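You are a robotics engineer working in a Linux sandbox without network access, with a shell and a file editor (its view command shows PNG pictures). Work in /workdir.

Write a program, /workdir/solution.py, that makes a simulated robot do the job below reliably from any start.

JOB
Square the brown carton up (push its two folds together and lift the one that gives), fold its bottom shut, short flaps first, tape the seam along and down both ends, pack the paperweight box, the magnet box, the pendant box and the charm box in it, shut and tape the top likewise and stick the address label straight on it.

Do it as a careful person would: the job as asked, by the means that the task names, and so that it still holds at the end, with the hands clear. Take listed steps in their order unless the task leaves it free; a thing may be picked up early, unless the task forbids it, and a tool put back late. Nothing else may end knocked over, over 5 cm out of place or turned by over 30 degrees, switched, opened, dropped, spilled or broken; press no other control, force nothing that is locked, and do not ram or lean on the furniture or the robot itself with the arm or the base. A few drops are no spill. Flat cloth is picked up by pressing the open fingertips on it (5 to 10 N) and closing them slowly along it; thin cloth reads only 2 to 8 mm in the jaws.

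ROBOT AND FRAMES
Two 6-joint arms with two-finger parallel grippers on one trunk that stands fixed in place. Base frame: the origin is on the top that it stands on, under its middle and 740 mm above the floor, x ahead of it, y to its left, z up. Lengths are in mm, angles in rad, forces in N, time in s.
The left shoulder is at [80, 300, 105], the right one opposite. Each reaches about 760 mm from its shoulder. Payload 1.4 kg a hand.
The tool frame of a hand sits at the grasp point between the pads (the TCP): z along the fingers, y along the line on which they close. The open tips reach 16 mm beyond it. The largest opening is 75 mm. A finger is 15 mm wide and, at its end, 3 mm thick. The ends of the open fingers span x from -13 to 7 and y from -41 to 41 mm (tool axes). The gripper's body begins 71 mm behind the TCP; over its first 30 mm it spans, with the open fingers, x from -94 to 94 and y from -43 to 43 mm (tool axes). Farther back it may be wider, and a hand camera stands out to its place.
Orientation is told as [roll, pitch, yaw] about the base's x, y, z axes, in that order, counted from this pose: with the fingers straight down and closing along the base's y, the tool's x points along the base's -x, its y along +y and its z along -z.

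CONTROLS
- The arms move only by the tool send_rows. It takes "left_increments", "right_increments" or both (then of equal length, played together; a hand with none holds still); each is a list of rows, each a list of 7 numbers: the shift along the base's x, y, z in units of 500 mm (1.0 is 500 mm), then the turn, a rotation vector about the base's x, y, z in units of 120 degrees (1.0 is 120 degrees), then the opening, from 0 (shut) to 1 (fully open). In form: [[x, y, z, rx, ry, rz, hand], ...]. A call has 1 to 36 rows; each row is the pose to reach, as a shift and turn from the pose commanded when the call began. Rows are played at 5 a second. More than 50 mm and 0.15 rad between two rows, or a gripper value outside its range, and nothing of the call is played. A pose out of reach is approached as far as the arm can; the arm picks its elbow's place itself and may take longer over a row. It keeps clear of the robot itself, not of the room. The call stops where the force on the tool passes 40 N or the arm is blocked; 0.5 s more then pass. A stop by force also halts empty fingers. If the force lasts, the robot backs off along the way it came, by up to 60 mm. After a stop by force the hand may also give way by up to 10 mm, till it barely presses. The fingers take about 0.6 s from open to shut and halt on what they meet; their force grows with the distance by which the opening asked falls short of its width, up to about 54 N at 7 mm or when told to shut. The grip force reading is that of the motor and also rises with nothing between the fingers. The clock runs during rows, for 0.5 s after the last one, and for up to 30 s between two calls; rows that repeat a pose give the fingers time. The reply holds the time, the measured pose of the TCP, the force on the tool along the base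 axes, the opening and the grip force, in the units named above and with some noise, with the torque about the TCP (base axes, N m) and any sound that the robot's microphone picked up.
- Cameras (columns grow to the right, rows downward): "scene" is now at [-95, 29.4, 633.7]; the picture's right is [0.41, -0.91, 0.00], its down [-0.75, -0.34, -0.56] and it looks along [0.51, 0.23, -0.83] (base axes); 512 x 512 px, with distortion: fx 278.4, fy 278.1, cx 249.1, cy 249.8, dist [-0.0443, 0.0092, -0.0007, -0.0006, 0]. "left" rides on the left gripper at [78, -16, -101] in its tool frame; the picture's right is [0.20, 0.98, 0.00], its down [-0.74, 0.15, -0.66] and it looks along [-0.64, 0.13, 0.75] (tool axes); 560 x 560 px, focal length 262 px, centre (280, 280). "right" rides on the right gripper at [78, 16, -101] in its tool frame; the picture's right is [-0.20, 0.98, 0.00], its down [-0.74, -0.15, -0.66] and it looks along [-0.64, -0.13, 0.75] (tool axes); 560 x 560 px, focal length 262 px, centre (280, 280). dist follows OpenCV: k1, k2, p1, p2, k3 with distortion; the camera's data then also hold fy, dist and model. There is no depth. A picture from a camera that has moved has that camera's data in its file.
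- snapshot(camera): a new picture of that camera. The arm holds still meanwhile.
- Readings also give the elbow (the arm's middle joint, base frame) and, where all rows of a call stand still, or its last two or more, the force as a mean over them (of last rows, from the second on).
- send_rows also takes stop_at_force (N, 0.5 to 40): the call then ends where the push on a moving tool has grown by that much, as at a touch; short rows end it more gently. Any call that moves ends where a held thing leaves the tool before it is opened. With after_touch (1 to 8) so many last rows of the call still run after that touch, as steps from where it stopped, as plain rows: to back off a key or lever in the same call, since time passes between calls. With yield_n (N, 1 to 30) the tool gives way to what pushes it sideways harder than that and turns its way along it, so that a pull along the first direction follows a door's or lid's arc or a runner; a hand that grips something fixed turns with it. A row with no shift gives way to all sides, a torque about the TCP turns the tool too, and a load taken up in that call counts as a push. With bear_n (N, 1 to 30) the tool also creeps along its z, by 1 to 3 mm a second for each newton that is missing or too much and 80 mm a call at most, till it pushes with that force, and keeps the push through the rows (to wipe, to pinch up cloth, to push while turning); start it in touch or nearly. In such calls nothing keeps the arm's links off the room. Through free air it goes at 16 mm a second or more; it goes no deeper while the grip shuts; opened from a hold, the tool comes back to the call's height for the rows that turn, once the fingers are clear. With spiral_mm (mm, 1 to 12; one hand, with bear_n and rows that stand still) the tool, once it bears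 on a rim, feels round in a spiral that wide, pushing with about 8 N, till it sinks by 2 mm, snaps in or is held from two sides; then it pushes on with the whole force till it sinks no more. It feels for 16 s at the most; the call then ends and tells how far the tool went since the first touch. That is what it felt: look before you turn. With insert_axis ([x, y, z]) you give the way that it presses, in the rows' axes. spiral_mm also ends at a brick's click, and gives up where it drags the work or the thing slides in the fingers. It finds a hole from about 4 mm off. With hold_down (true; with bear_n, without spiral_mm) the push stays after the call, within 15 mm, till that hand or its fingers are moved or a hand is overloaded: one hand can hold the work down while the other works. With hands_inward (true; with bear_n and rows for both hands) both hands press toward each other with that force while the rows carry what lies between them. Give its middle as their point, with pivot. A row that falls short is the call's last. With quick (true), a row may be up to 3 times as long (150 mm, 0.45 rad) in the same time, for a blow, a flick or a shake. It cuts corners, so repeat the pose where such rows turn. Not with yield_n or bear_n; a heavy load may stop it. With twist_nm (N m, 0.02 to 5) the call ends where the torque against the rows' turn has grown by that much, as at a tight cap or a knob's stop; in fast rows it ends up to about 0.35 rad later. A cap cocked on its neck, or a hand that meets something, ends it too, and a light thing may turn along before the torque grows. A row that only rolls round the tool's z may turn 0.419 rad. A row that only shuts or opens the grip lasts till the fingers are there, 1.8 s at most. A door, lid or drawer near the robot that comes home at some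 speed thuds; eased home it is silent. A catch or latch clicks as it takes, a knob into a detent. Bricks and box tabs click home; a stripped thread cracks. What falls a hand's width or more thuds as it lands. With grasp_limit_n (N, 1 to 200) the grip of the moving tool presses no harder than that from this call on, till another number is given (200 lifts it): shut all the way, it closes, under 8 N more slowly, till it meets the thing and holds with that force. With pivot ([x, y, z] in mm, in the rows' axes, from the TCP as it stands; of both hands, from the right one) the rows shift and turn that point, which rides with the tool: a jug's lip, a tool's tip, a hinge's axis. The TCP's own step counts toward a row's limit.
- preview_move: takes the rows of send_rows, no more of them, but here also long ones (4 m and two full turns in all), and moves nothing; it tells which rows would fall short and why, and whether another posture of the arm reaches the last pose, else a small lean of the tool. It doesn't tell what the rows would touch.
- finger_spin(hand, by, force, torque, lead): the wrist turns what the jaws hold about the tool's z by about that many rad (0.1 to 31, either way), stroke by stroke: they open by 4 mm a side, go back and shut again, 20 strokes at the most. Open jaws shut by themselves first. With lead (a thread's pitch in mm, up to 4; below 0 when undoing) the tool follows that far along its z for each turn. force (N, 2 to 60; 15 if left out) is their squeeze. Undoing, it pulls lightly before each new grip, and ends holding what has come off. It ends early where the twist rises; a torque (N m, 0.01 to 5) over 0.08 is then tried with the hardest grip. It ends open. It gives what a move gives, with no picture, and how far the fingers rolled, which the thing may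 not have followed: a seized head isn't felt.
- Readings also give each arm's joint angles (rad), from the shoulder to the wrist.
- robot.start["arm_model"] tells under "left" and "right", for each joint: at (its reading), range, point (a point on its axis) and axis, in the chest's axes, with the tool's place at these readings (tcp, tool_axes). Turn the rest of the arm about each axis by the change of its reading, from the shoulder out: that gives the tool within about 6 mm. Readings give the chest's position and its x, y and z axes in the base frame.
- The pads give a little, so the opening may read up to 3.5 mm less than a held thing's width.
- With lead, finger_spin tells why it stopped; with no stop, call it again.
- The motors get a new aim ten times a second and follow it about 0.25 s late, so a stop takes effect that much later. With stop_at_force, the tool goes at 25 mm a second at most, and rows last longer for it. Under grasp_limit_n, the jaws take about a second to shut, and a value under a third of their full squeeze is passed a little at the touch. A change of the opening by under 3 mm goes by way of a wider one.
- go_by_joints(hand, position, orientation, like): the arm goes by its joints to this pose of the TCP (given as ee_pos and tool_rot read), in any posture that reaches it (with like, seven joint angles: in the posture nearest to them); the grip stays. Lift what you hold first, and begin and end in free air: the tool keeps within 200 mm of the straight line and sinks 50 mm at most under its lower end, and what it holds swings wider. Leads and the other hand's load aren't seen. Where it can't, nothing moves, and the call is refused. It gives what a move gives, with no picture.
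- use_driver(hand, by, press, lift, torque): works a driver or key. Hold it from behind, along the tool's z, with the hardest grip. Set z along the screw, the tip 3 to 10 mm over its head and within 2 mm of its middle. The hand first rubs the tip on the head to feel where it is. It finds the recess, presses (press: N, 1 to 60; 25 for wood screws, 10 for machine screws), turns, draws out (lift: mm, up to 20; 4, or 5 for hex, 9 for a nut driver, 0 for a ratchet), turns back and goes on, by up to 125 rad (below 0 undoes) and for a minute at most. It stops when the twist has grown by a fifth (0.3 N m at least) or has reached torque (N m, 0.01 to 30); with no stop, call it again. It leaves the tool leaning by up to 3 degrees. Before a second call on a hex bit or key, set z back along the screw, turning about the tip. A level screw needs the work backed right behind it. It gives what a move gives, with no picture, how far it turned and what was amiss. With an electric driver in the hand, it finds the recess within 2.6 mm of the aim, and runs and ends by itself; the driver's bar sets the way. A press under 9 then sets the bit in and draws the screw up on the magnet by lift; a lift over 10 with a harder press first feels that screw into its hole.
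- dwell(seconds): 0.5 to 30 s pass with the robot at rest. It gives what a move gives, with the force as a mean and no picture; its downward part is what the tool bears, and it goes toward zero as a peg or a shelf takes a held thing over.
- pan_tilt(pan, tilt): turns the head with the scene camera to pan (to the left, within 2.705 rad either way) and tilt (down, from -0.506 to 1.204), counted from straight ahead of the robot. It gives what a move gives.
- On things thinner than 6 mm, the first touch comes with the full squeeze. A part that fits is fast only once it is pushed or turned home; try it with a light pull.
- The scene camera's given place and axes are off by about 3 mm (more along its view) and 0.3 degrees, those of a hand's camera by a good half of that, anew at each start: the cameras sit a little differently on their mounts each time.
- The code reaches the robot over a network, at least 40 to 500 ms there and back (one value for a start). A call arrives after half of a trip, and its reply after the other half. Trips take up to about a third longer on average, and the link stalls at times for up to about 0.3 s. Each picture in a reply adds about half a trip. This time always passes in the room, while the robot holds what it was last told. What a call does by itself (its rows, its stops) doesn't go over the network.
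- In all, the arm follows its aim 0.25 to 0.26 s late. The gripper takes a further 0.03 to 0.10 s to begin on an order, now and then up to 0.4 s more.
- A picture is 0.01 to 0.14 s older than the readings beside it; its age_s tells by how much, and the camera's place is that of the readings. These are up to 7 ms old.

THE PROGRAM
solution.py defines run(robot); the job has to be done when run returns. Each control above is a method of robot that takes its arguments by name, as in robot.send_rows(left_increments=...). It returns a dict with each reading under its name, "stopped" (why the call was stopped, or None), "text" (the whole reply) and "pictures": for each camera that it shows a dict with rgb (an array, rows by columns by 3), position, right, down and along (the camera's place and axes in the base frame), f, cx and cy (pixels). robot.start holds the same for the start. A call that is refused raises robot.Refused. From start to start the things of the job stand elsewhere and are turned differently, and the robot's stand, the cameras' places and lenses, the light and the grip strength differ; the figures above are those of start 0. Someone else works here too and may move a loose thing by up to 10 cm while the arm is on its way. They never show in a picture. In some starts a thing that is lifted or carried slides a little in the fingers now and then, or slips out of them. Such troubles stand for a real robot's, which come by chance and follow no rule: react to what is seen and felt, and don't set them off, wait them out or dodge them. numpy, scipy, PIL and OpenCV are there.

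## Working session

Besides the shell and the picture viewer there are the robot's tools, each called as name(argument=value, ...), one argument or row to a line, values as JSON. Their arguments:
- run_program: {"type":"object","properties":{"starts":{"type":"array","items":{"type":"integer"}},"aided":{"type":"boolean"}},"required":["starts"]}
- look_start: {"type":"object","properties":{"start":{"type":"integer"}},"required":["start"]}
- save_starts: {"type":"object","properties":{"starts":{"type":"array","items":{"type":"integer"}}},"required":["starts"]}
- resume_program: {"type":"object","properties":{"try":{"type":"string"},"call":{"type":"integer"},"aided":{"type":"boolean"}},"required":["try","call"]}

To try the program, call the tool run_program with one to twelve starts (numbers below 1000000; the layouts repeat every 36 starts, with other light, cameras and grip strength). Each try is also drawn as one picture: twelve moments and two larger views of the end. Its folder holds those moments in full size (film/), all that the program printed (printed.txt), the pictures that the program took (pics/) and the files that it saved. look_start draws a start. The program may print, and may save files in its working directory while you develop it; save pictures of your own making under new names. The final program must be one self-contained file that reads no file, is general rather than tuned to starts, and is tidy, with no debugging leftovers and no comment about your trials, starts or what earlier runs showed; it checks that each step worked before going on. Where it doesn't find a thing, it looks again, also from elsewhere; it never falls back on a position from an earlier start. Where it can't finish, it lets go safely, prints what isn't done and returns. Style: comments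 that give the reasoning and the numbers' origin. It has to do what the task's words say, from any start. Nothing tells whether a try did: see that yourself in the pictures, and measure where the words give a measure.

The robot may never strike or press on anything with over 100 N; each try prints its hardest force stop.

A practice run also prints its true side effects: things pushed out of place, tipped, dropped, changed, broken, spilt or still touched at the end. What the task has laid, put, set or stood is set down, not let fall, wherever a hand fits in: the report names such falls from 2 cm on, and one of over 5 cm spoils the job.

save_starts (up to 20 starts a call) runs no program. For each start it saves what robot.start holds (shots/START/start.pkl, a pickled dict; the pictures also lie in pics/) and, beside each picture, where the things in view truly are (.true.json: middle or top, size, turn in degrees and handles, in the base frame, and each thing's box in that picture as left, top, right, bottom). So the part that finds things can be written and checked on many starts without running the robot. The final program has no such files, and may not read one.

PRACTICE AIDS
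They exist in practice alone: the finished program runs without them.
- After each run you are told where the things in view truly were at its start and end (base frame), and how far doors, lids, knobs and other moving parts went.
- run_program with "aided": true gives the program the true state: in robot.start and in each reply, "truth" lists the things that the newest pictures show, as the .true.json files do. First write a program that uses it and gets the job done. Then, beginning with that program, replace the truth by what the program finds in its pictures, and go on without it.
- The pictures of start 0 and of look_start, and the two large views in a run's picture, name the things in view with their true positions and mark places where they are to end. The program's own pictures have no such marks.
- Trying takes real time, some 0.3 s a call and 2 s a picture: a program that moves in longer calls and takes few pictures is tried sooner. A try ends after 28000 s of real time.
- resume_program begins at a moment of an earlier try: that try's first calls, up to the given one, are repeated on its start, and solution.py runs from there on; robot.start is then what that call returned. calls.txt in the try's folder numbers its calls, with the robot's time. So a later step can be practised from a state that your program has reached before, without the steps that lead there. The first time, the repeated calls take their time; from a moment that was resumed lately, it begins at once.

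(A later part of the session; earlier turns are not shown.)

```bash
cd /workdir && cat src/f_tools.py
```

```text
# ---------------------------------------------------------------- picking up and putting down

def pick_up(bench, hand, name, grip, widths, squeeze):
    """Grips a thing from above at the aim grip(pose) and lifts it. It is looked at from close by at the last
    moment, since it may have been moved."""
    arms = bench.arms
    for _ in range(4):
        before = bench.pose[name].copy()
        aim = grip(before)
        arms.travel(**{hand: aim.but(100 * UP + 35 * aim.R[:, 0])})      # the camera looks to the tool's -x
        if norm((bench.see(name, hand) - before)[:3] * vec(1, 1, 100)) < 25:
            break
    aim = grip(bench.pose[name])
    arms.travel(**{hand: aim.but(75 * UP)})
    extra = arms.settle(LEVEL, **{hand: aim.but(50 * UP)})[hand]
    bench.confirm([name], hand, within=12)
    arms.move(**{hand: aim.but(extra)}, speed=70)
    miss = aim.p - arms.point(hand)
    check(abs(miss[2]) < 12, f'a finger has landed on the {name}')
    arms.move(**{hand: aim.but(extra + miss)}, rest=1)
    arms.grip(hand, 0, grasp_limit_n=squeeze)
    check(widths[0] < arms.gap(hand) < widths[1], f'the {name} is not in the jaws')
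    bench.carrying = hand, name, bench.pose[name], aim.but(gap=0)
    bench.forget(name)


def gun_grip(pose):
    """The handle is gripped at its front end, next to the gun's centre of weight, with the tool's x to the roller."""
    return Aim(at(pose, *GUN_GRIP[:2], 12), down(pose[2] + np.pi), 60)


def gun_in_tool(points, slip=np.zeros(4)):
    """Points of the gun in the tool frame; slip is its shift in the jaws and its turn about their closing line."""
    return (points - GUN_GRIP) * vec(1, -1, -1) @ turn(slip[3] * Y).T + slip[:3]


GUN_BALLS = np.array([(77 + 26 * np.cos(t), -26 + 26 * np.sin(t), 0, 33) for t in np.arange(8) * np.pi / 4]
                     + [(x, y, z, 16) for x, y in ((181, 32), (168, 5)) for z in (-12, 12)]
                     + [(145, 10, 0, 30), (-30, 0, 0, 16), (-65, 0, 0, 16), (-100, 0, 0, 16)])


def take_gun(bench):
    arms = bench.arms
    pick_up(bench, 'left', 'gun', gun_grip, (13, 27), NO_LIMIT)
    bench.home.setdefault('gun', bench.carrying[2])
    arms.load['left'], arms.held['left'] = (4.5, vec(45, 0, 0)), GUN_BALLS
    arms.move(left=bench.carrying[3].but(110 * UP))


def gun_slip(bench):
    """How the gun sits in the jaws, from its red parts as the left hand's camera and the head's see them."""
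    p, R = chain('left', bench.arms.joints('left'))[:2]
    slip, overlap = fit(bench.look_at_load('left', 'left', 'scene'), 'red', lambda slip: [p + gun_in_tool(part, slip) @ R.T for part in GUN_RED],
                        np.zeros(4), (1, .3, 1, .012), cells=(4, 2))
    check(overlap > .5, 'the gun is not in the hand')
    return slip


def put_gun(bench, pose):
    arms, aim = bench.arms, gun_grip(pose).but(gap=0)
    slip = gun_slip(bench)
    aim = aim.but(R=aim.R @ turn(-slip[3] * Y), at=TIP + slip[:3])
    arms.travel(left=aim.but(100 * UP))
    extra = arms.settle(LEVEL, left=aim.but(20 * UP))['left']
    arms.move(left=aim.but(extra - 2 * UP), speed=50)
    bench.release()
    arms.move(left=aim.but(extra), rest=1)
    arms.grip('left', 60)
    bench.note('gun', pose)
    arms.move(left=aim.but(100 * UP, gap=60))
    bench.see('gun', 'left')


def make_room(bench):
    """The carton needs the middle of the table. The board is slid toward the right edge, and a gun that lies there
    is laid aside to the left; both go back at the end."""
    arms, (front, right, left) = bench.arms, bench.arms.table
    if arms.blocks['board'].floor()[:, 1].max() > -300:
        slide_board(bench, vec(min(320, front - 70), max(right + 70, -450)))     # its middle stays 70 mm from the edges
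    if arms.blocks['gun'].floor()[:, 1].min() < 200:
        def cost(pose):
            body = gun_shape(pose, [GUN_ROLL, slab((125, -35), 0, 58, 56, 2, 56)])       # the handle may overhang
            edge = (vec(front, left) - np.vstack(body)[:, :2].max(0)).min()
            room = bench.room(Block(gun_bulk(pose), pose[2]), 'gun')
            return 10 * max(18 - min(edge, room), 0) ** 2 + max(480 - pose[1], 0)

        places = sorted((vec(x, y, a * DEG) for x in range(200, 341, 20) for y in range(260, 521, 10) for a in (170, 180, 190, 200)), key=cost)
        place = min(places[:20], key=lambda pose: cost(pose) + arms.crowding({'left': gun_grip(pose)}, touching=('gun',)))
        take_gun(bench)
        put_gun(bench, place)


# ---------------------------------------------------------------- taping

def hold_shut(bench):
    """The right fingers land on the two half-open long flaps, and close in on the seam as they press them flat.
    They stand over the far half of the seam, turned to keep the arm off the gun's way."""
    arms = bench.arms
    top, a, e, n = bench.box()

    def aim(height, gap, yaw, force):
        return Aim(top + 60 * e + height * UP, down(a + yaw * DEG, 36 * DEG), gap, -force * UP, vec(7, 0, 16))

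    arms.travel(right=aim(70, 75, 30, 0))
    extra = arms.settle(LEVEL, right=aim(58, 75, 30, 0))['right']
    arms.move(right=[aim(*step).but(extra) for step in ((35, 75, 30, 3), (15, 60, 40, 8), (0, 52, 50, 16))], speed=60, rest=1)
    check(-20 < arms.point('right', arms.aim['right'].at)[2] - top[2] < 11, 'the flaps are not held down')
    bench.expect_flaps(90, 90, 90)
    check(min(bench.see('carton')[3:5]) > 70 * DEG, 'a long flap stands open')
    return arms.aim['right']


def let_go_of_top(bench):
    aim, n = bench.arms.aim['right'].but(push=0 * X), bench.box()[3]
    bench.arms.move(right=[aim.but(30 * UP), aim.but(70 * UP - 130 * n)])


def roll_tape(bench):
    """Rolls the tape up the near wall, along the seam and down the far wall, and cuts it there. The roller's place
    is told along the seam and above the top; the gun's pitch is the angle of its handle over the seam's far end."""
    arms = bench.arms
    hold = hold_shut(bench)
    top, a, e, n = bench.box()
    roller, wall = gun_in_tool(GUN_ROLLER), (LONG + CARD) / 2 + ROLLER_RADIUS

    def gun(x, z, pitch, push=0 * X):
        return Aim(top + x * e + z * UP, frame(-n, -np.cos(pitch * DEG) * e - np.sin(pitch * DEG) * UP), 0, push, roller)

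    def where():
        d = arms.point('left', roller) - top
        return d @ e, d[2]

    # The tape's loose end takes hold from 5 N on, and the roll is heard as it unwinds.
    arms.travel(left=gun(-wall - 35, 40, 95))
    roller = gun_in_tool(GUN_ROLLER, gun_slip(bench))
    arms.settle(left=gun(-wall - 24, -58, 100))
    for force in (6.5, 8.5):
        arms.heard()
        arms.move(left=gun(-wall, -58, 100, force * e), right=hold.but(push=hold.push - .4 * force * e), speed=50, rest=2)
        near = where()[0]
        check(abs(near + wall) < 20, 'the roller has missed the near wall')
        arms.move(left=gun(near, -6, 100, force * e), speed=40)
        if 'rip' in arms.heard():
            break
        arms.move(left=[gun(near - 24, -10, 100), gun(near - 24, -58, 100)], right=hold, speed=80)
    else:
        raise Trouble('the tape does not take hold')

    # The roller climbs on against the wall till it comes over the edge; pushed down before, it would shove the carton.
    # It lands 15 mm from the edge, since the tape bridges only short hops.
    for z in range(0, 49, 8):
        arms.move(left=gun(near, z, 100, 4.5 * e + 2 * UP), speed=50)
        if where()[0] > near + 22:
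            break
    x, z = where()
    check(x > near + 15, 'the roller has not come over the edge')
    arms.move(left=gun(near + 26, min(z, 15), 100, -7 * UP), right=hold, speed=50)
    level = where()[1]
    check(level > -2, 'the roller is not on the top')
    arms.move(left=gun(near + 60, level, 92, e - 8 * UP), speed=40)

    # The tape now holds the flaps, and the right hand moves behind the roller.
    let_go_of_top(bench)
    arms.move(left=[gun(-30, level, 70, e - 8 * UP), gun(48, level, 55, e - 8 * UP)], speed=60)
    hold = Aim(top - 55 * e - 25 * n, down(a + 75 * DEG, 30 * DEG), 30, -12 * UP)
    arms.move(right=[hold.but(50 * UP - 100 * n, push=0 * X), hold.but(30 * UP, push=0 * X)], by_joints=True)
    arms.move(right=hold, speed=60)
    arms.move(left=gun(98, level, 50, -8 * UP), speed=50)
    check('rip' in arms.heard(), 'no tape has come off along the seam')

    # Round the far edge in the air, then pressed to the wall from just under the edge on.
    arms.move(left=[gun(98, level + 10, 50), gun(wall + 14, level + 8, 45), gun(wall + 14, -12, 35), gun(wall + 14, -32, 33)], speed=60)
    z = where()[1]
    check(z < -12, 'the roller has not come round the far edge')
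    arms.move(left=gun(wall - 2, z, 30, -7 * e), right=hold.but(push=-15 * UP + 3 * e), speed=50, rest=2)
    far = where()[0]
    arms.move(left=[gun(far, -82, 28, -7 * e), gun(far, -67, 44, -7 * e)], speed=40)

    # From a pitch of 51 degrees on the blade is on the tape. The roller comes up a little, or the roll would bear
    # on the carton's edge instead.
    for z, pitch, force in ((-62, 52, 7), (-58, 56, 8), (-53, 60, 9), (-48, 65, 10), (-56, 50, 10)):
        arms.heard()
        arms.move(left=gun(far, z, pitch, -force * e), speed=40, rest=1)
        if 'snap' in arms.sounds:
            break
    arms.move(left=gun(far, z, 45), right=hold)
    arms.heard()
    arms.move(left=[gun(far + 25, z, 45), gun(far + 25, 50, 60)])
    let_go_of_top(bench)
    check('rip' not in arms.heard(), 'the tape is not cut')


def tape_shows(picture, line, across):
    """Whether there is tape all along a line of points. It is 48 mm wide, and redder than the card beside it by
    0.1 or, where it gleams, lighter."""
    log = picture.sample(picture.log, line[:, None] + vec(-44, -38, -10, 10, 38, 44)[:, None] * across)
    over = np.median(log[:, 2:4], 1) - np.median(log[:, [0, 1, 4, 5]], 1)
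    return np.maximum(over[:, 0] - over[:, 1], over[:, 0] / 2).min() > .04


def seam_is_taped(bench):
    top, _, e, n = bench.box()
    return tape_shows(bench.look('scene', top), top + np.arange(-84, 85, 21)[:, None] * e, n)


def inspect_tape(bench):
    """The head sees the seam and the near wall; the hand that gets farthest round looks at the far wall."""
    arms = bench.arms
    check(min(bench.see('carton')[3:5]) > 70 * DEG, 'the tape does not hold the flaps')
    top, _, e, n = bench.box()
    near, far = (top + s * (LONG + CARD) / 2 * e - vec(22, 30, 38)[:, None] * UP for s in (-1, 1))
    check(seam_is_taped(bench), 'the seam is not taped')
    check(tape_shows(bench.look('scene', top), near, n), 'the tape does not go down the near end')
    hand, aim = max(((h, aim) for h in HANDS for _, aim in bench.eyes.viewpoints(h, far[1], 40, arms.chance)),
                    key=lambda view: unit(view[1].p - far[1]) @ e)
    arms.travel(**{hand: aim})
    picture = bench.eyes.look(hand)
    arms.travel(**PARK)
    check(tape_shows(picture, far, n), 'the tape does not go down the far end')


def tape(bench):
    take_gun(bench)
    roll_tape(bench)
    put_gun(bench, bench.carrying[2])
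    inspect_tape(bench)


# ---------------------------------------------------------------- packing

GOOD_GRIP = 14      # mm of a good between the fingers: the hand's camera rests on a flap with the tips 42 mm up


def slot_aim(pose, side, x, y, z, gap=0):
    """The right hand in the carton, its jaws along the seam and its camera out over the long flap on one side."""
    return Aim(at(pose, x, side * y, z), down(pose[2] - side * np.pi / 2), gap)


def packing_pose(bench):
    """The heading at which the right wrist can turn to both sides of the carton, and both hands fold its short flaps."""
    return min((vec(bench.work_x(x, 'upright'), bench.work_y(), a * DEG) for x in (280, 295) for a in range(50, 76, 5)), key=lambda pose: bench.arms.crowding(
        *({'right': slot_aim(pose, side, x, 40, z)} for side in (1, -1) for x, z in ((50, 40), (-30, 85), (0, 150))),
        short_flaps(bench, pose, 0), short_flaps(bench, pose, (130, 172)), touching=('carton',), alone=True))


def pack_one(bench, name):
    """Two goods go along each long wall, as far toward the far end as the gripper's body allows. That leaves
    the near end free for overbending its short flap."""
    arms = bench.arms
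    side, (x0, x1) = 1 - 2 * (len(bench.packed) // 2), ((30, 50), (-30, -12))[len(bench.packed) % 2]

    def grips(pose):
        return [Aim(at(pose, z=pose[3] + 40 - GOOD_GRIP) - 8 * heading(a), down(a), 75) for a in pose[2] + np.arange(4) * np.pi / 2]

    def grip(pose):
        return min(grips(pose), key=lambda aim: 10 * abs(reach('right', aim)[0][5]) + arms.crowding(
            {'right': aim}, {'right': aim.but(100 * UP + 35 * aim.R[:, 0])}, touching=(name, 'board')))

    pose = bench.see('carton')
    pick_up(bench, 'right', name, grip, (34, 60), 22)       # on its side it is 40 mm wide; the full squeeze would crack it
    arms.held['right'] = np.array([(x - 8, y, 36 - GOOD_GRIP, 22) for x in (-13, 13) for y in (-13, 13)], float)
    arms.move(right=bench.carrying[3].but(90 * UP))
    arms.travel(right=slot_aim(pose, side, x0 / 2, 30, 225))
    arms.move(right=[slot_aim(pose, side, x0 / 2, 34, 160), slot_aim(pose, side, x0, 40, 110)], speed=100)
    arms.move(right=[slot_aim(pose, side, x0, 46, 85), slot_aim(pose, side, x1, 45, 54), slot_aim(pose, side, x1, 45, 38)], speed=60, rest=1)
    check(arms.point('right')[2] < 62, f'the {name} does not go down into the carton')
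    arms.grip('right', 62)
    bench.release()
    bench.packed.append(name)
    arms.move(right=[slot_aim(pose, side, x1, 44, 90, 62), slot_aim(pose, side, x1 / 2, 38, 150, 50),
                     slot_aim(pose, side, 0, 30, 205, 50)], speed=100)


def pack(bench):
    if not bench.packed:
        swing(bench, packing_pose(bench))
    bench.arms.travel(left=PARK['left'])
    for name in GOODS:
        if name not in bench.packed:
            pack_one(bench, name)
    bench.arms.travel(right=PARK['right'])
    bench.arms.grip('right', 50, grasp_limit_n=NO_LIMIT)
    bench.see('carton')


# ---------------------------------------------------------------- the label

def label_grip(pose, side, z, pitch, gap, x=47, y=18):
    """The jaws, one above the other, reach 20 mm over a side of the label's free end, with their straight flank
    toward the rest of it. The fingers point down by pitch degrees."""
    along = np.cos(pitch * DEG) * heading(pose[2] + side * np.pi / 2) - np.sin(pitch * DEG) * UP
    return Aim(at(pose, x, -side * y, z), frame(along, -heading(pose[2])), gap)


def over_carton(bench, side, z, gap=0, x=45):
    """The left hand holding the label z mm over the middle of the carton's top, along the seam. The fingers are as
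    level as the elbow's range allows."""
    top, a, _, _ = bench.box()
    pose = *top[:2], a + np.pi * (side > 0)
    pitch = next((p for p in (3, 9) if reach('left', label_grip(pose, side, top[2] + 22, p, 0, 85, 15))[1] > .03), 15)
    return label_grip(pose, side, top[2] + z, pitch, gap, x, 15)


def hanging_label(bench, side):
    """Where the head's camera sees the label that hangs from the left hand. From the pinched corner it droops by
    about 0.25 rad along its length, and by the pose's last number across."""
    top, a, _, _ = bench.box()
    z = bench.arms.point('left')[2]

    def shape(pose):
        return [np.array([at(pose, x * np.cos(.25), y * np.cos(pose[3]), z + (x - 47) * np.sin(.25) - (side * y + 22) * np.sin(pose[3]))
                          for x in (-LABEL_LENGTH / 2, LABEL_LENGTH / 2) for y in (-LABEL_WIDTH / 2, LABEL_WIDTH / 2)])]

    pose, overlap = fit(bench.look_at_load('left', 'scene'), 'white', shape, vec(*top[:2], a + np.pi * (side > 0), .25), (1, 1, .02, .04))
    check(overlap > .6, 'the label is not in the hand')
    return pose


def take_label(bench):
    """Pinches the label from whichever side suits the arm, lifts it off the feeder and brings it over the carton."""
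    arms = bench.arms

    def cost(side, pitch):
        grip = label_grip(bench.pose['label'], side, FEEDER_TOP + 2, pitch, 30)
        aims = (grip, grip.but(-15 * grip.R[:, 0]), grip.but(-15 * grip.R[:, 0] + 50 * UP).back(45), grip.but(100 * UP),
                over_carton(bench, side, 22))
        return pitch + arms.crowding(*({'left': aim} for aim in aims), touching=('label', 'carton'), alone=True)

    for _ in range(3):
        before = bench.pose['label'].copy()
        side, pitch = min(((s, p) for s in (1, -1) for p in (22, 30, 38, 14)), key=lambda option: cost(*option))
        arms.travel(right=PARK['right'], left=label_grip(before, side, FEEDER_TOP + 2, pitch, 30, 62).back(45).but(50 * UP))
        pose = bench.see('label', 'left').copy()
        if norm((pose - before) * vec(1, 1, 100)) < 20:
            break
    grip = label_grip(pose, side, FEEDER_TOP + 2, pitch, 30)
    extra = arms.settle(left=grip.but(15 * heading(pose[2])).back(40))['left']
    arms.move(left=grip.but(15 * heading(pose[2]) + extra * UP), speed=60)
    arms.settle(left=grip.but(extra * UP), speed=50)
    arms.grip('left', 0)
    homeward = -heading(bearing('left', grip.p))
    arms.move(left=[arms.aim['left'].but(shift) for shift in (25 * UP, 90 * UP, 140 * UP + 40 * homeward)], speed=50)
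    arms.held['left'] = np.array([(30, 0, 36, 40), (60, 0, 36, 50)], float)
    bench.carrying, bench.label_side = ('left', 'label', pose, grip.but(gap=0)), side
    arms.travel(left=over_carton(bench, side, 100))
    try:
        hanging_label(bench, side)
    except Trouble:
        bench.release()
        raise
    del bench.pose['label']         # its block stays, for the feeder


def label_press(bench, x, height=0):
    """The right fingers on the label, x mm from the middle away from the end by which it was held, or above that."""
    top, a, e, _ = bench.box()
    return Aim(top + bench.label_side * x * e + height * UP, down(a + np.pi / 2, 25 * DEG), 30, -7 * UP * (height == 0), vec(7, 0, 16))


def lay_label(bench):
    """Lines the label up by sight and lowers it. The right hand presses its far end on before the left lets go."""
    arms, side = bench.arms, bench.label_side
    top, a, _, _ = bench.box()
    aim = over_carton(bench, side, 55)
    arms.travel(right=PARK['right'], left=aim.but(45 * UP))
    extra = arms.settle(left=aim)['left']
    bench.confirm(['carton'], within=12)
    pose = hanging_label(bench, side)
    straighten = turn(wrap(a - pose[2], np.pi) * UP)

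    def straight(aim):
        return aim.but(p=top * LEVEL + straighten @ (aim.p + extra - at(pose)), R=straighten @ aim.R)

    arms.move(left=[straight(aim), straight(over_carton(bench, side, 26))], speed=40)
    arms.held['left'] = NO_BALLS
    arms.travel(right=label_press(bench, 35, 50))
    arms.move(right=label_press(bench, 35), speed=50, rest=3)
    arms.grip('left', 14)
    bench.release()
    arms.move(left=[straight(over_carton(bench, side, 22, 14, 85)), over_carton(bench, side, 100, 14, 85).back(20)], speed=40)
    arms.move(right=[label_press(bench, 35, 18), label_press(bench, 35, 50)])


def stick_label(bench):
    arms = bench.arms
    bench.see('carton')
    if 'label' in bench.pose:
        take_label(bench)
    if bench.carrying:
        lay_label(bench)
    arms.travel(left=PARK['left'], right=label_press(bench, 12, 50))
    for x in (12, -14, -40):
        arms.move(right=[label_press(bench, x, 18), label_press(bench, x)], speed=70, rest=2)
        arms.move(right=label_press(bench, x, 18))
    arms.move(right=label_press(bench, -40, 70))
    arms.travel(**PARK)
    bench.see('carton')
    top, a, _, _ = bench.box()
    pose, overlap = fit([bench.look('scene', top)], 'white', lambda pose: label_shape(pose, BODY), vec(*top[:2], a), (1, 1, .02))
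    check(overlap > .6 and abs(pose[2] - a) < 10 * DEG, 'the label is not straight on the carton')


# ---------------------------------------------------------------- tidying up

def shove_carton(bench):
    """Pushes the finished carton along the table, till the places of the board and the gun are free again."""
    arms = bench.arms
    homes = [Block(KINDS[name].bulk(pose), pose[2]) for name, pose in bench.home.items()
             if name != 'carton' and norm(pose[:2] - bench.pose[name][:2]) > 30]
    for attempt in range(3):
        pose = bench.see('carton').copy()

        def room(y):
            block = plain_block((pose[0], y), pose[2], LONG + CARD, SHORT + CARD, BODY)
            return min([bench.room(block, 'carton') + 15] + [home.gaps(block.floor()).min() for home in homes])

        if room(pose[1]) > 15:
            return
        shift = min(np.arange(-350., 351, 10), key=lambda d: abs(d) + 20 * max(35 - room(pose[1] + d), 0))
        hand, s = HANDS[int(shift > 0)], np.sign(shift)
        push = Aim(at(pose, 0, -s * (SHORT + CARD) / 2, 55), down(pose[2] + s * np.pi / 2, 35 * DEG), 75)
        away = -s * heading(pose[2] + np.pi / 2)
        arms.travel(**{HANDS[hand == 'left']: PARK[HANDS[hand == 'left']], hand: push.but(25 * away + 70 * UP)})
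        arms.move(**{hand: [push.but(20 * away), push]}, speed=80)
        arms.settle(LEVEL, **{hand: push.but(shift * Y)})
        arms.move(**{hand: [push.but(shift * Y + 20 * away), push.but(shift * Y + 40 * away + 90 * UP)]})
        bench.note('carton', pose + shift * np.eye(7)[1])


def tidy_up(bench):
    shove_carton(bench)
    if 'board' in bench.home:
        slide_board(bench, bench.home['board'])
    for _ in range(3):
        if norm((bench.see('gun') - bench.home['gun']) * vec(1, 1, 100)) > 25:
            take_gun(bench)
            put_gun(bench, bench.home['gun'])
    bench.arms.travel(**PARK)
```

```bash
cd /workdir && cat src/b_sight.py
```

```text
# ---------------------------------------------------------------- pictures

# A pixel's tint is log(red / green), log(blue / green), each less that of the table top in the same camera, which
# takes out the light and the camera's cast. A colour is a direction of tint in degrees, a tolerance, and the least
# and greatest strength; the least is about half that of the pure colour, so an outline falls where the edge is.
COLOURS = {'card': (-52, 20, .22, 9), 'wood': (-57, 25, .135, .31), 'floor': (-45, 40, .06, .19),
           'red': (-3, 17, .35, 9), 'roll': (-50, 24, .2, 9), 'paperweight box': (175, 35, .27, 9),
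           'magnet box': (-32, 12, .42, 9), 'pendant box': (-97, 22, .33, 9), 'charm box': (105, 35, .24, 9)}
GOODS = tuple(name for name in COLOURS if name.endswith('box'))
CIRCLE = np.array([heading(a) for a in np.arange(20) * np.pi / 10])


class Picture:
    """A picture with its camera's place; balls cover the robot as it stood."""

    def __init__(self, camera, data, balls):
        self.camera, self.balls = camera, balls
        self.log = np.log(cv2.GaussianBlur(data['rgb'].astype(np.float32), (0, 0), .6) + 4)
        self.given = np.array(data['position']), frame(data['along'], np.array(data['right']))
        self.position, self.axes = self.given
        self.focal, self.centre = vec(data['f'], data.get('fy', data['f'])), vec(data['cx'], data['cy'])
        self.distortion = np.array(data.get('dist', np.zeros(5)))
        self.table = np.zeros(3, np.float32)        # the table top's log colour

    def distorted(self, u):
        k1, k2, p1, p2, k3 = self.distortion
        x, y, r = u[..., :1], u[..., 1:], np.minimum((u * u).sum(-1, keepdims=True), 4)
        return u * (1 + r * (k1 + r * (k2 + r * k3)) + 2 * (p1 * y + p2 * x)) + r * vec(p2, p1)

    def pixels(self, points):
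        d = (points - self.position) @ self.axes
        return self.centre + self.focal * self.distorted(np.clip(d[..., :2] / np.maximum(d[..., 2:], 1e-3), -4, 4))

    def onto(self, pixels, z):
        """Where the rays of these pixels come down to the height z (far off if they don't)."""
        seen = u = ((pixels - self.centre) / self.focal).reshape(-1, 2)
        for _ in range(4):
            u = u + seen - self.distorted(u)
        rays = np.c_[u, np.ones(len(u))] @ self.axes.T
        return self.position + rays * (self.position[2] - z) / np.maximum(-rays[:, 2:], 1e-3)

    def sample(self, image, points):
        """The image's values at a grid of points; 0 where they are out of view."""
        u = (self.pixels(points) - .5).astype(np.float32)
        return cv2.remap(image.astype(np.float32), u[..., 0], u[..., 1], cv2.INTER_LINEAR)

    def headroom(self):
        """How much lighter than the table a thing can look."""
        return np.log(255 + 4) - self.table.mean()

    def mask(self, colour):
        """How far each pixel, from 0 to 1, is of a colour."""
        log = self.log - self.table
        red, blue, light = log[..., 0] - log[..., 1], log[..., 2] - log[..., 1], log[..., 1]
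        strength = np.hypot(red, blue)
        if colour == 'table':
            return ((strength < .06) & (abs(light) < .4)).astype(np.float32)
        if colour == 'dark':
            return ((strength < .25) & (light < -.5)).astype(np.float32)
        if colour == 'white':
            # Paper is lighter than the table by 0.25, or by what a bright picture's range leaves of that. Its print
            # is closed over. The robot has white parts too.
            white = (strength < .15) & (log.mean(2) > .65 * min(.25, self.headroom()))
            white = cv2.morphologyEx(white.astype(np.float32), cv2.MORPH_CLOSE, np.ones((3, 3)))
            return np.maximum(white, holes(white)) * (1 - self.robot())
        hue, tolerance, least, most = COLOURS[colour]
        right = (abs(wrap(np.arctan2(blue, red) - hue * DEG)) < tolerance * DEG) & (strength < most)
        mask = right * np.clip((strength / least - .75) * 2, 0, 1)
        return np.maximum(mask, holes(mask)) if colour in (*GOODS, 'card') else mask        # an emblem, a label, the goods inside

    def cover(self, parts):
        """The pixels that these convex parts cover."""
        image = np.zeros(self.log.shape[:2], np.uint8)
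        for part in parts:
            if ((part - self.position) @ self.axes[:, 2]).min() > 5:
                cv2.fillConvexPoly(image, cv2.convexHull(self.pixels(part).astype(np.int32)), 1)
        return image

    def robot(self):
        """The pixels that the robot may hide; what rides with the camera needs no margin."""
        away = np.linalg.norm(self.balls[:, :3] - self.position, axis=1)
        return self.cover(b[:3] + (b[3] + 8 * (d > 180)) * CIRCLE @ frame(b[:3] - self.position, vec(.3, .5, .8)).T
                          for b, d in zip(self.balls, away) if d > b[3] + 20)


def lit_as_at(place, pictures):
    """The pictures with the table taken to be as light as it is round a place, where a lamp may shine on it. Those
    of a hand's camera are left out if that is as white as paper."""
    ring, pictures = at(place) + np.array([r * CIRCLE for r in (110, 140, 170)]), [copy.copy(p) for p in pictures]
    for p in pictures:
        p.table = p.table + max(np.percentile(p.sample((p.log - p.table).mean(2) * (1 - p.robot()), ring), 75), 0)
    return [p for p in pictures if p.camera == 'scene' or p.headroom() > .08]


def holes(mask):
    return ndimage.binary_fill_holes(mask > .5) & (mask <= .5)


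def grid(x0, x1, y0, y1, z, cell):
    """Points on a level plane, x by rows and y by columns."""
    x, y = np.meshgrid(np.arange(x0, x1, cell), np.arange(y0, y1, cell), indexing='ij')
    return np.dstack([x, y, 0 * x + z])


class View:
    """The surroundings of a shape in one picture, in cells of about cell mm, for comparing outlines."""

    def __init__(self, picture, mask, hidden, parts, cell):
        self.picture, points = picture, np.vstack(parts)
        per_mm = picture.focal[0] / norm(points.mean(0) - picture.position)
        u, margin = picture.pixels(points), (12 + 5 * cell) * per_mm
        self.corner = np.clip(u.min(0) - margin, 0, mask.shape[0] - 8).astype(int)
        end = np.clip(u.max(0) + margin, self.corner + 8, mask.shape[0]).astype(int)
        self.size = np.maximum((end - self.corner) / max(cell * per_mm, 1), 4).astype(int)
        self.scale = self.size / (end - self.corner)
        window = np.s_[self.corner[1]:end[1], self.corner[0]:end[0]]
        self.mask, self.known = (cv2.resize(a[window].astype(np.float32), tuple(self.size), interpolation=cv2.INTER_AREA)
                                 for a in (mask, np.maximum(1 - hidden, mask)))

    def draw(self, parts):
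        image = np.zeros(4 * self.size[::-1], np.uint8)         # four times as fine, for parts of a cell
        for part in parts:
            u = (self.picture.pixels(part) - self.corner) * self.scale * 4 - .5
            cv2.fillConvexPoly(image, cv2.convexHull((u * 16).astype(np.int32)), 255, shift=4)
        return cv2.resize(image, tuple(self.size), interpolation=cv2.INTER_AREA) / np.float32(255)

    def misfit(self, parts):
        return cv2.GaussianBlur(self.draw(parts) * self.known - self.mask, (0, 0), 1.1).ravel()

    def overlap(self, parts):
        """Cells that both the shape and the colour cover, and those that either does near the shape."""
        drawn = self.draw(parts)
        near = cv2.dilate(drawn, np.ones((9, 9))) > 0
        return vec(np.minimum(drawn * self.known, self.mask).sum(), np.maximum(drawn * self.known, self.mask)[near].sum())


def fit(pictures, colour, shape, guess, steps, others=(), cells=(12, 5, 2), trust=0):
    """The numbers for which shape(numbers), a list of convex parts, best covers a colour, and the share of overlap.
    Each of steps moves the outline by about 1 mm. The robot and the other parts given may hide some of it; where
    they hide nearly all, the share tends to trust."""
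    x, steps = np.array(guess, float), np.array(steps, float)
    layers = [(p, p.mask(colour) * (1 - p.cover(others)), p.robot() | p.cover(others)) for p in pictures]
    for cell in cells:
        for _ in range(10):
            views = [View(*layer, shape(x), cell) for layer in layers]

            def misfit(at):
                parts = shape(at)
                return np.concatenate([v.misfit(parts) for v in views])

            now = misfit(x)
            slopes = np.column_stack([misfit(x + d / 2) - misfit(x - d / 2) for d in np.diag(steps * cell)])
            change = np.clip(np.linalg.solve(slopes.T @ slopes + .15 * np.eye(len(x)), -slopes.T @ now), -2.5, 2.5)
            x += change * steps * cell
            if abs(change).max() < .12:
                break
    both, either = sum(v.overlap(shape(x)) for v in views)
    return x, (both + 40 * trust) / (either + 10 + 30 * trust)


def search(pictures, z, layers, within):
    """The places and headings at which patterns, drawn round the origin, best match their colours at the height z.
    Layers holds for each colour its convex parts and those that cover them."""
    cell, half = 5, 48
    points, maps = grid(*within, z, cell), []
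    for colour, _, _ in layers:
        masks = [(p, p.mask(colour)) for p in pictures]
        votes = sum(p.sample(2 * m - np.maximum(1 - p.robot(), m), points) for p, m in masks)
        maps.append(np.pad(np.clip(votes, -1, 1), half))
    yaws, scores = np.arange(60) * np.pi / 30, []
    for yaw in yaws:
        score = 0
        for votes, (_, parts, covers) in zip(maps, layers):
            pattern = np.zeros((2 * half + 1,) * 2, np.float32)
            for part, value in [(p, 1) for p in parts] + [(p, 0) for p in covers]:
                u = (part @ turn(yaw * UP).T)[:, 1::-1] / cell + half
                cv2.fillConvexPoly(pattern, cv2.convexHull(u.round().astype(np.int32)), value)
            rim = cv2.dilate(pattern, np.ones((7, 7))) - pattern        # there the colour must end
            score = score + cv2.matchTemplate(votes, pattern - rim / 2, cv2.TM_CCORR) / pattern.sum()
        scores.append(score)
    scores, found = np.array(scores), []
    for _ in range(3):
        k, i, j = np.unravel_index(scores.argmax(), scores.shape)
        found.append(vec(*points[i, j, :2], yaws[k]))
        scores[:, max(i - 10, 0):i + 11, max(j - 10, 0):j + 11] = -9       # the next lies at least 50 mm away
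    return found


# ---------------------------------------------------------------- the cameras, and the arms' true place

LANDMARK_HEIGHT = {**dict.fromkeys(GOODS, 48), 'hub': 54}


def landmarks(picture):
    """The pixels of the goods' emblems and of the tape roll's hub. Each is a hole in another colour, and so is
    wholly in view if it is found at all. Its middle is taken on its own level, not in the slanted picture."""
    found = {}
    for name, z in LANDMARK_HEIGHT.items():
        hue, tolerance, least, _ = COLOURS['roll' if name == 'hub' else name]
        log = picture.log - picture.table
        red, blue = log[..., 0] - log[..., 1], log[..., 2] - log[..., 1]
        outer = (abs(wrap(np.arctan2(blue, red) - hue * DEG)) < tolerance * DEG) & (np.hypot(red, blue) > least)
        inner = picture.mask('red') > .5 if name == 'hub' else (np.hypot(red, blue) < .2) & (log[..., 1] > 0)
        labels, _ = ndimage.label(holes(outer))
        for k, window in enumerate(ndimage.find_objects(labels), 1):
            hole = labels[window] == k
            if hole.sum() < 12 or inner[window][hole].mean() < .4:
                continue
            points = picture.onto(np.argwhere(hole)[:, ::-1] + vec(window[1].start, window[0].start) + .5, z)
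            depth = (points - picture.position) @ picture.axes[:, 2]
            area = depth ** 3 / picture.focal.prod() / (picture.position[2] - z)        # of each pixel, on that level
            middle = area @ points / area.sum()
            usual = 4400 if name == 'hub' else 650      # mm2: a disc 75 mm across; a star or a round figure
            if abs(np.log(area.sum() / usual)) < (.4 if name == 'hub' else 1.1) and middle[0] > 20 and depth.max() < 1200:
                found[name] = picture.pixels(middle)
    return found


class Eyes:
    """Takes pictures, and finds how far the cameras and the joints are from where they are read."""

    def __init__(self, arms):
        self.arms, self.pan = arms, None
        self.error = {c: np.zeros(6) for c in ('scene', *HANDS)}        # shift and turn of each camera on its mount
        self.samples = {c: np.zeros((0, 3)) for c in self.error}        # of the table's colour in each camera
        self.mount = {}
        for h in HANDS:
            p, R = chain(h, arms.joints(h))[:2]
            position, axes = Picture(h, arms.reply['pictures'][h], None).given
            self.mount[h] = (position - p) @ R, R.T @ axes

    def turn_head(self, pan):
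        if pan != self.pan:
            self.arms.call('pan_tilt', pan=float(pan), tilt=.95)        # that tilt looks at the middle of the table
            self.pan = pan

    def look(self, camera):
        data = self.arms.robot.snapshot(camera=camera)['pictures'][camera]
        picture = Picture(camera, data, np.vstack([self.arms.balls(h, self.arms.joints(h)) for h in HANDS]))
        if camera in HANDS:
            R = picture.axes @ self.mount[camera][1].T
            picture.joints = joints_for(camera, picture.position - R @ self.mount[camera][0] + self.arms.shift[camera], R)[0]
        self.place(picture)
        front, right, left = self.arms.table
        points = grid(-40, front - 20, right + 20, left - 20, 0, 12)
        seen = picture.sample(picture.log, points)[picture.sample(1 - picture.robot(), points) > .99]
        pale = seen[(np.hypot(*(seen[:, ::2] - seen[:, 1:2]).T) < .45) & (seen[:, 1] > 4.4)]        # nor in deep shadow
        self.samples[camera] = np.vstack([self.samples[camera], pale])
        pale = self.samples[camera if len(self.samples[camera]) > 100 else 'scene']
        coolness = pale[:, 2] - pale[:, 0]          # under any cast, the table is bluer than the wood and the card on it
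        picture.table = np.median(pale[abs(coolness - np.percentile(coolness, 80)) < .08], 0).astype(np.float32)
        return picture

    def place(self, picture, error=None, offset=None, shift=0.):
        """Sets a picture's camera where it truly was."""
        error = self.error[picture.camera] if error is None else error
        position, axes = picture.given
        if picture.camera in HANDS:
            offset = self.arms.offset[picture.camera] if offset is None else offset
            p, R = chain(picture.camera, picture.joints + offset)[:2]
            position, axes = p + shift + R @ self.mount[picture.camera][0], R @ self.mount[picture.camera][1]
        picture.position, picture.axes = position + axes @ error[:3], axes @ turn(error[3:])

    def look_round(self):
        pictures = []
        for pan in (-.75, .75, 0):
            self.turn_head(pan)
            pictures.append(self.look('scene'))
        return pictures

    def viewpoints(self, hand, target, count, chance):
        """Poses, as unlike as chance makes them, in which a hand's camera sees a target beyond the fingertips."""
        arms, found = self.arms, []
        sight = frame(vec(-.35, 0, .94), X)             # in the tool frame: the upper half of the picture
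        nearest = max(170, norm(target - BASE[hand]) - 480)
        fixed = arms.fixed_balls(hand)
        for _ in range(4000):
            toward = unit(chance.normal(size=3) - 1.2 * UP)
            aim = Aim(target - toward * chance.uniform(nearest, nearest + 170),
                      frame(toward, chance.normal(size=3)) @ sight.T, 75., at=self.mount[hand][0])
            q, margin = joints_for(hand, aim.p - aim.R @ aim.at, aim.R)
            if toward[2] < -.4 and margin > .12 and aim.p[2] < 480 and arms.clearances(hand, q, fixed, 75).min() > 30:
                found.append((q, aim))
                if len(found) == count:
                    break
        return found

    def tour(self, hand, targets):
        """Pictures of the targets from many postures of an arm, the nearer target twice as often."""
        arms, chance, pictures = self.arms, np.random.default_rng(1), []
        near, far = sorted(targets, key=lambda t: norm(t - BASE[hand] * vec(1, .4, 1)))
        poses = self.viewpoints(hand, near, 9, chance) + self.viewpoints(hand, far, 5, chance)
        while poses:
            poses.sort(key=lambda pose: norm((pose[0] - arms.sent[hand]) * vec(3, 2, 2, 1, 1, 1)))
            try:
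                arms.travel(**{hand: poses.pop(0)[1]})
            except Trouble:
                continue
            pictures.append(self.look(hand))
        return pictures

    def adjust(self, pictures):
        """Fits the landmarks' places, the cameras' errors, the joints' offsets and a shift of each arm's foot to
        the pictures. Each unknown is counted in its usual size: 3 mm and 0.3 degrees for the head's camera, half
        that for a hand's, 0.7 degrees for the big joints and 2 for the wrist's.
        At the home posture the readings are true to 3 mm along the table, which ties the shift to the offsets."""
        seen, home = [(p, landmarks(p)) for p in pictures], self.arms.home
        rough = {n: np.median([p.onto(f[n], z)[0] for p, f in seen if n in f], 0)
                 for n, z in LANDMARK_HEIGHT.items() if any(n in f for _, f in seen)}
        seen = [(p, {n: u for n, u in f.items() if norm(p.onto(u, rough[n][2])[0] - rough[n]) < 130}) for p, f in seen]
        camera_size, joint_size = vec(3, 3, 3, .3 * DEG, .3 * DEG, .3 * DEG), vec(.7, .7, .7, 2, 2, 2) * DEG

        def unpack(x):
            errors = {'scene': (x[:6] * camera_size,)}
            for h, y in zip(HANDS, (x[6:21], x[21:36])):
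                moved = chain(h, home[h] + y[6:12] * joint_size)[0] - chain(h, home[h])[0]
                errors[h] = y[:6] * camera_size * .6, y[6:12] * joint_size, (3 * y[12:] - moved) * vec(1, 1, 0) + y[14] * UP
            return errors, {n: p + d * vec(100, 100, 1) for (n, p), d in zip(rough.items(), x[36:].reshape(-1, 3))}

        def misses(x):
            errors, places = unpack(x)
            for p, _ in seen:
                self.place(p, *errors[p.camera])
            return np.concatenate([p.pixels(places[n]) - u for p, f in seen for n, u in f.items()])

        x = np.zeros(36 + 3 * len(rough))
        for trusted in (30, 6, 2):      # pixels; a greater miss, as of a thing moved meanwhile, counts ever less
            x = optimize.least_squares(lambda x: np.r_[trusted * np.arctan(misses(x) / trusted) / 1.2, x], x,
                                       max_nfev=12, ftol=1e-3).x
        check(np.median(abs(misses(x))) < 1.5, 'the pictures do not agree with the readings of the arms')
        errors = unpack(x)[0]
        self.error = {c: e[0] for c, e in errors.items()}
        for h in HANDS:
            self.arms.set_offset(h, *errors[h][1:])
```

```bash
cd /workdir && cat dev/lg.sh dev/lc.sh; ls runs | tail -30; for d in runs/108*/ ; do echo $d; done | head -20; W=170 dev/lg.sh 108 1325 3 3 | head -40
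```

```text
#!/bin/bash
# lg.sh RUN START [FROMSTEP] [TOSTEP] : log section
f=$(ls -d /workdir/runs/$(printf %03d $1)_start$2)/log.txt
awk -v a=${3:-0} -v b=${4:-99} '/^==== STEP/{s=$3} s>=a&&s<=b' $f | cut -c1-${W:-200}
#!/bin/bash
# lc.sh RUN START FROMCALL TOCALL : log lines by call number
f=$(ls -d /workdir/runs/$(printf %03d $1)_start$2)/log.txt
awk -v a=$3 -v b=$4 '$1 ~ /^[0-9]+$/{s=$1} $1==">>"{s=$2} s>=a&&s<=b' $f | cut -c1-${W:-170}
101_start110
102_start110
103_start110
104_start110
105_start1030
105_start618
105_start657
105_start695
105_start732
105_start769
105_start806
105_start843
105_start881
105_start918
105_start956
105_start993
106_start695
107_start918
108_start1103
108_start1140
108_start1177
108_start1214
108_start1251
108_start1288
108_start1325
108_start1362
108_start1399
108_start1437
108_start1475
108_start1479
runs/108_start1103/
runs/108_start1140/
runs/108_start1177/
runs/108_start1214/
runs/108_start1251/
runs/108_start1288/
runs/108_start1325/
runs/108_start1362/
runs/108_start1399/
runs/108_start1437/
runs/108_start1475/
runs/108_start1479/
==== STEP 3 squaring the carton up
113 SEE lay_flat_carton:75 carton [ 307. -262.] [89.] ov 0.98 | true [ 306. -262.    6.] a=-90 ez=[-100.    1.   -0.] th=2 
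114 178s open_carton:116 L [309 -79 59] off[1 -1 -4] 1d F[2 -3 0] g6
115 180s open_carton:116 R [308 -449  67] off[3 -4 5] 2d F[-2 1 0] g0
116 181s open_carton:117 L [311 -81 29] off[3 -2 6] 1d F[-1 0 2] g6 R [306 -449  27] off[1 -3 5] 1d F[-1 1 2] g0
117 182s open_carton:117 L [307 -78 24] off[2 -1 1] 1d F[1 -1 1] g6 R [303 -445  24] off[-0 -3 2] 1d F[1 -0 1] g0
118 CONFIRM carton [ 306. -261.] [89.] ov 0.98 was [ 307. -262.] [89.]
119 184s open_carton:119 L [303 -73  2] off[-2 3 -1] 2d F[-1 -0 0] g6 R [304 -447  3] off[1 -4 1] 1d F[-0 0 1] g0
120 186s open_carton:126 L [304 -72  1] off[0 1 -0] 1d F[1 -2 2] g6 R [307 -424  2] off[3 -13  2] 3d F[1 -5 5] g0
121 188s open_carton:128 R [309 -424  3] off[2 -0 2] 1d F[-0 1 5] g0
122 189s open_carton:143 L [305 -78  6] off[1 -6 5] 1d F[0 7 0] g5 R [307 -422  3] off[-2 3 -1] 1d F[-2 -5 6] g0
123 190s open_carton:145 L [304 -104  54] off[-0 -32 28] 8d F[2 -0 -0] g6 R [293 -391  11] off[-17 34  7] 10d F[-0 -2 -1] g0
124 192s open_carton:148 L [296 -124  95] off[-7 -33 19] 9d F[-1 1 -3] g6 R [290 -371  31] off[-20 53 28] 17d F[2 -4 -0] g0
125 195s open_carton:152 L [302 -10 138] off[-1 -8 -8] 1d F[1 -1 -1] g6 R [305 -200  17] off[-4 15 14] 6d F[3 -2 -0] g0
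126 196s set_creases:180 L [305 -25 114] off[-7  8 -20] 4d F[-2 2 -2] g30
127 199s set_creases:182 R [308 -340 113] off[-0 5 0] 0d F[-2 3 -1] g0
128 202s set_creases:183 L [308 -104  80] off[-3  5 -12] 2d F[-2 3 0] g30
129 205s set_creases:184 L [299 34 197] off[0 -1 -8] 1d F[-1 -0 -2] g30
130 SEE square_up:195 carton [ 300. -297.] [87.  5.] ov 0.96 | true [ 303. -220.    7.] a=-93 ez=[-100.    6.    1.] th=2 
FAILED square_up:195 check:27 Trouble: the carton has not stayed open
While squaring the carton up: the carton has not stayed open.
131 207s  L [299 34 197] off[-0 -0 -0] 0d F[0 -1 0] g30
132 209s  R [309 -339 114] off[1 1 0] 0d F[1 -1 1] g0
133 210s  R [298 -358 152] off[1 3 0] 10d F[0 2 -2] g0
134 212s  R [296 -358 185] off[-2 3 -2] 20d F[1 -1 0] g0
135 215s  L [335 419 224] off[5 -1 -6] 1d F[0 0 -2] g30
136 216s  R [329 -420 223] off[-1 0 -7] 1d F[-1 -2 1] g0
REVIEW tube
   label [310. 127.] [0.] | [308.0, 125.0, 75.0] 90.0 tilt 0
   paperweight box [ 287. -602.] 48.0 | [284.0, -597.0, 28.0] -136.0 tilt 0
   magnet box [ 215. -671.] 36.0 | [209.0, -664.0, 28.0] -144.0 tilt 0
   pendant box [ 355. -675.] 48.0 | [351.0, -672.0, 28.0] -141.0 tilt 0
   charm box [ 280. -746.] 40.0 | [276.0, -739.0, 28.0] -133.0 tilt 0
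   board [ 284. -671.] [42.] | [280.0, -668.0, 4.0] -139.0 tilt 0
   carton [ 317. -155.] [ 87. 188.] | [ 301. -228.    6.] a=-93 ez=[-100.    5.    0.] th=2 
   gun [304. 325.] [201.] | [302.0, 322.0, 29.0] -160.0 tilt 0
==== STEP 3 squaring the carton up
143 229s raise_walls:168 L [313 -21 186] off[-1 3 4] 1d F[-1 0 -0] g30
144 231s raise_walls:168 R [312 -283  54] off[1 -3 2] 1d F[0 0 1] g0
145 232s raise_walls:169 L [316 -40 170] off[-1 1 7] 1d F[0 -0 2] g30
```

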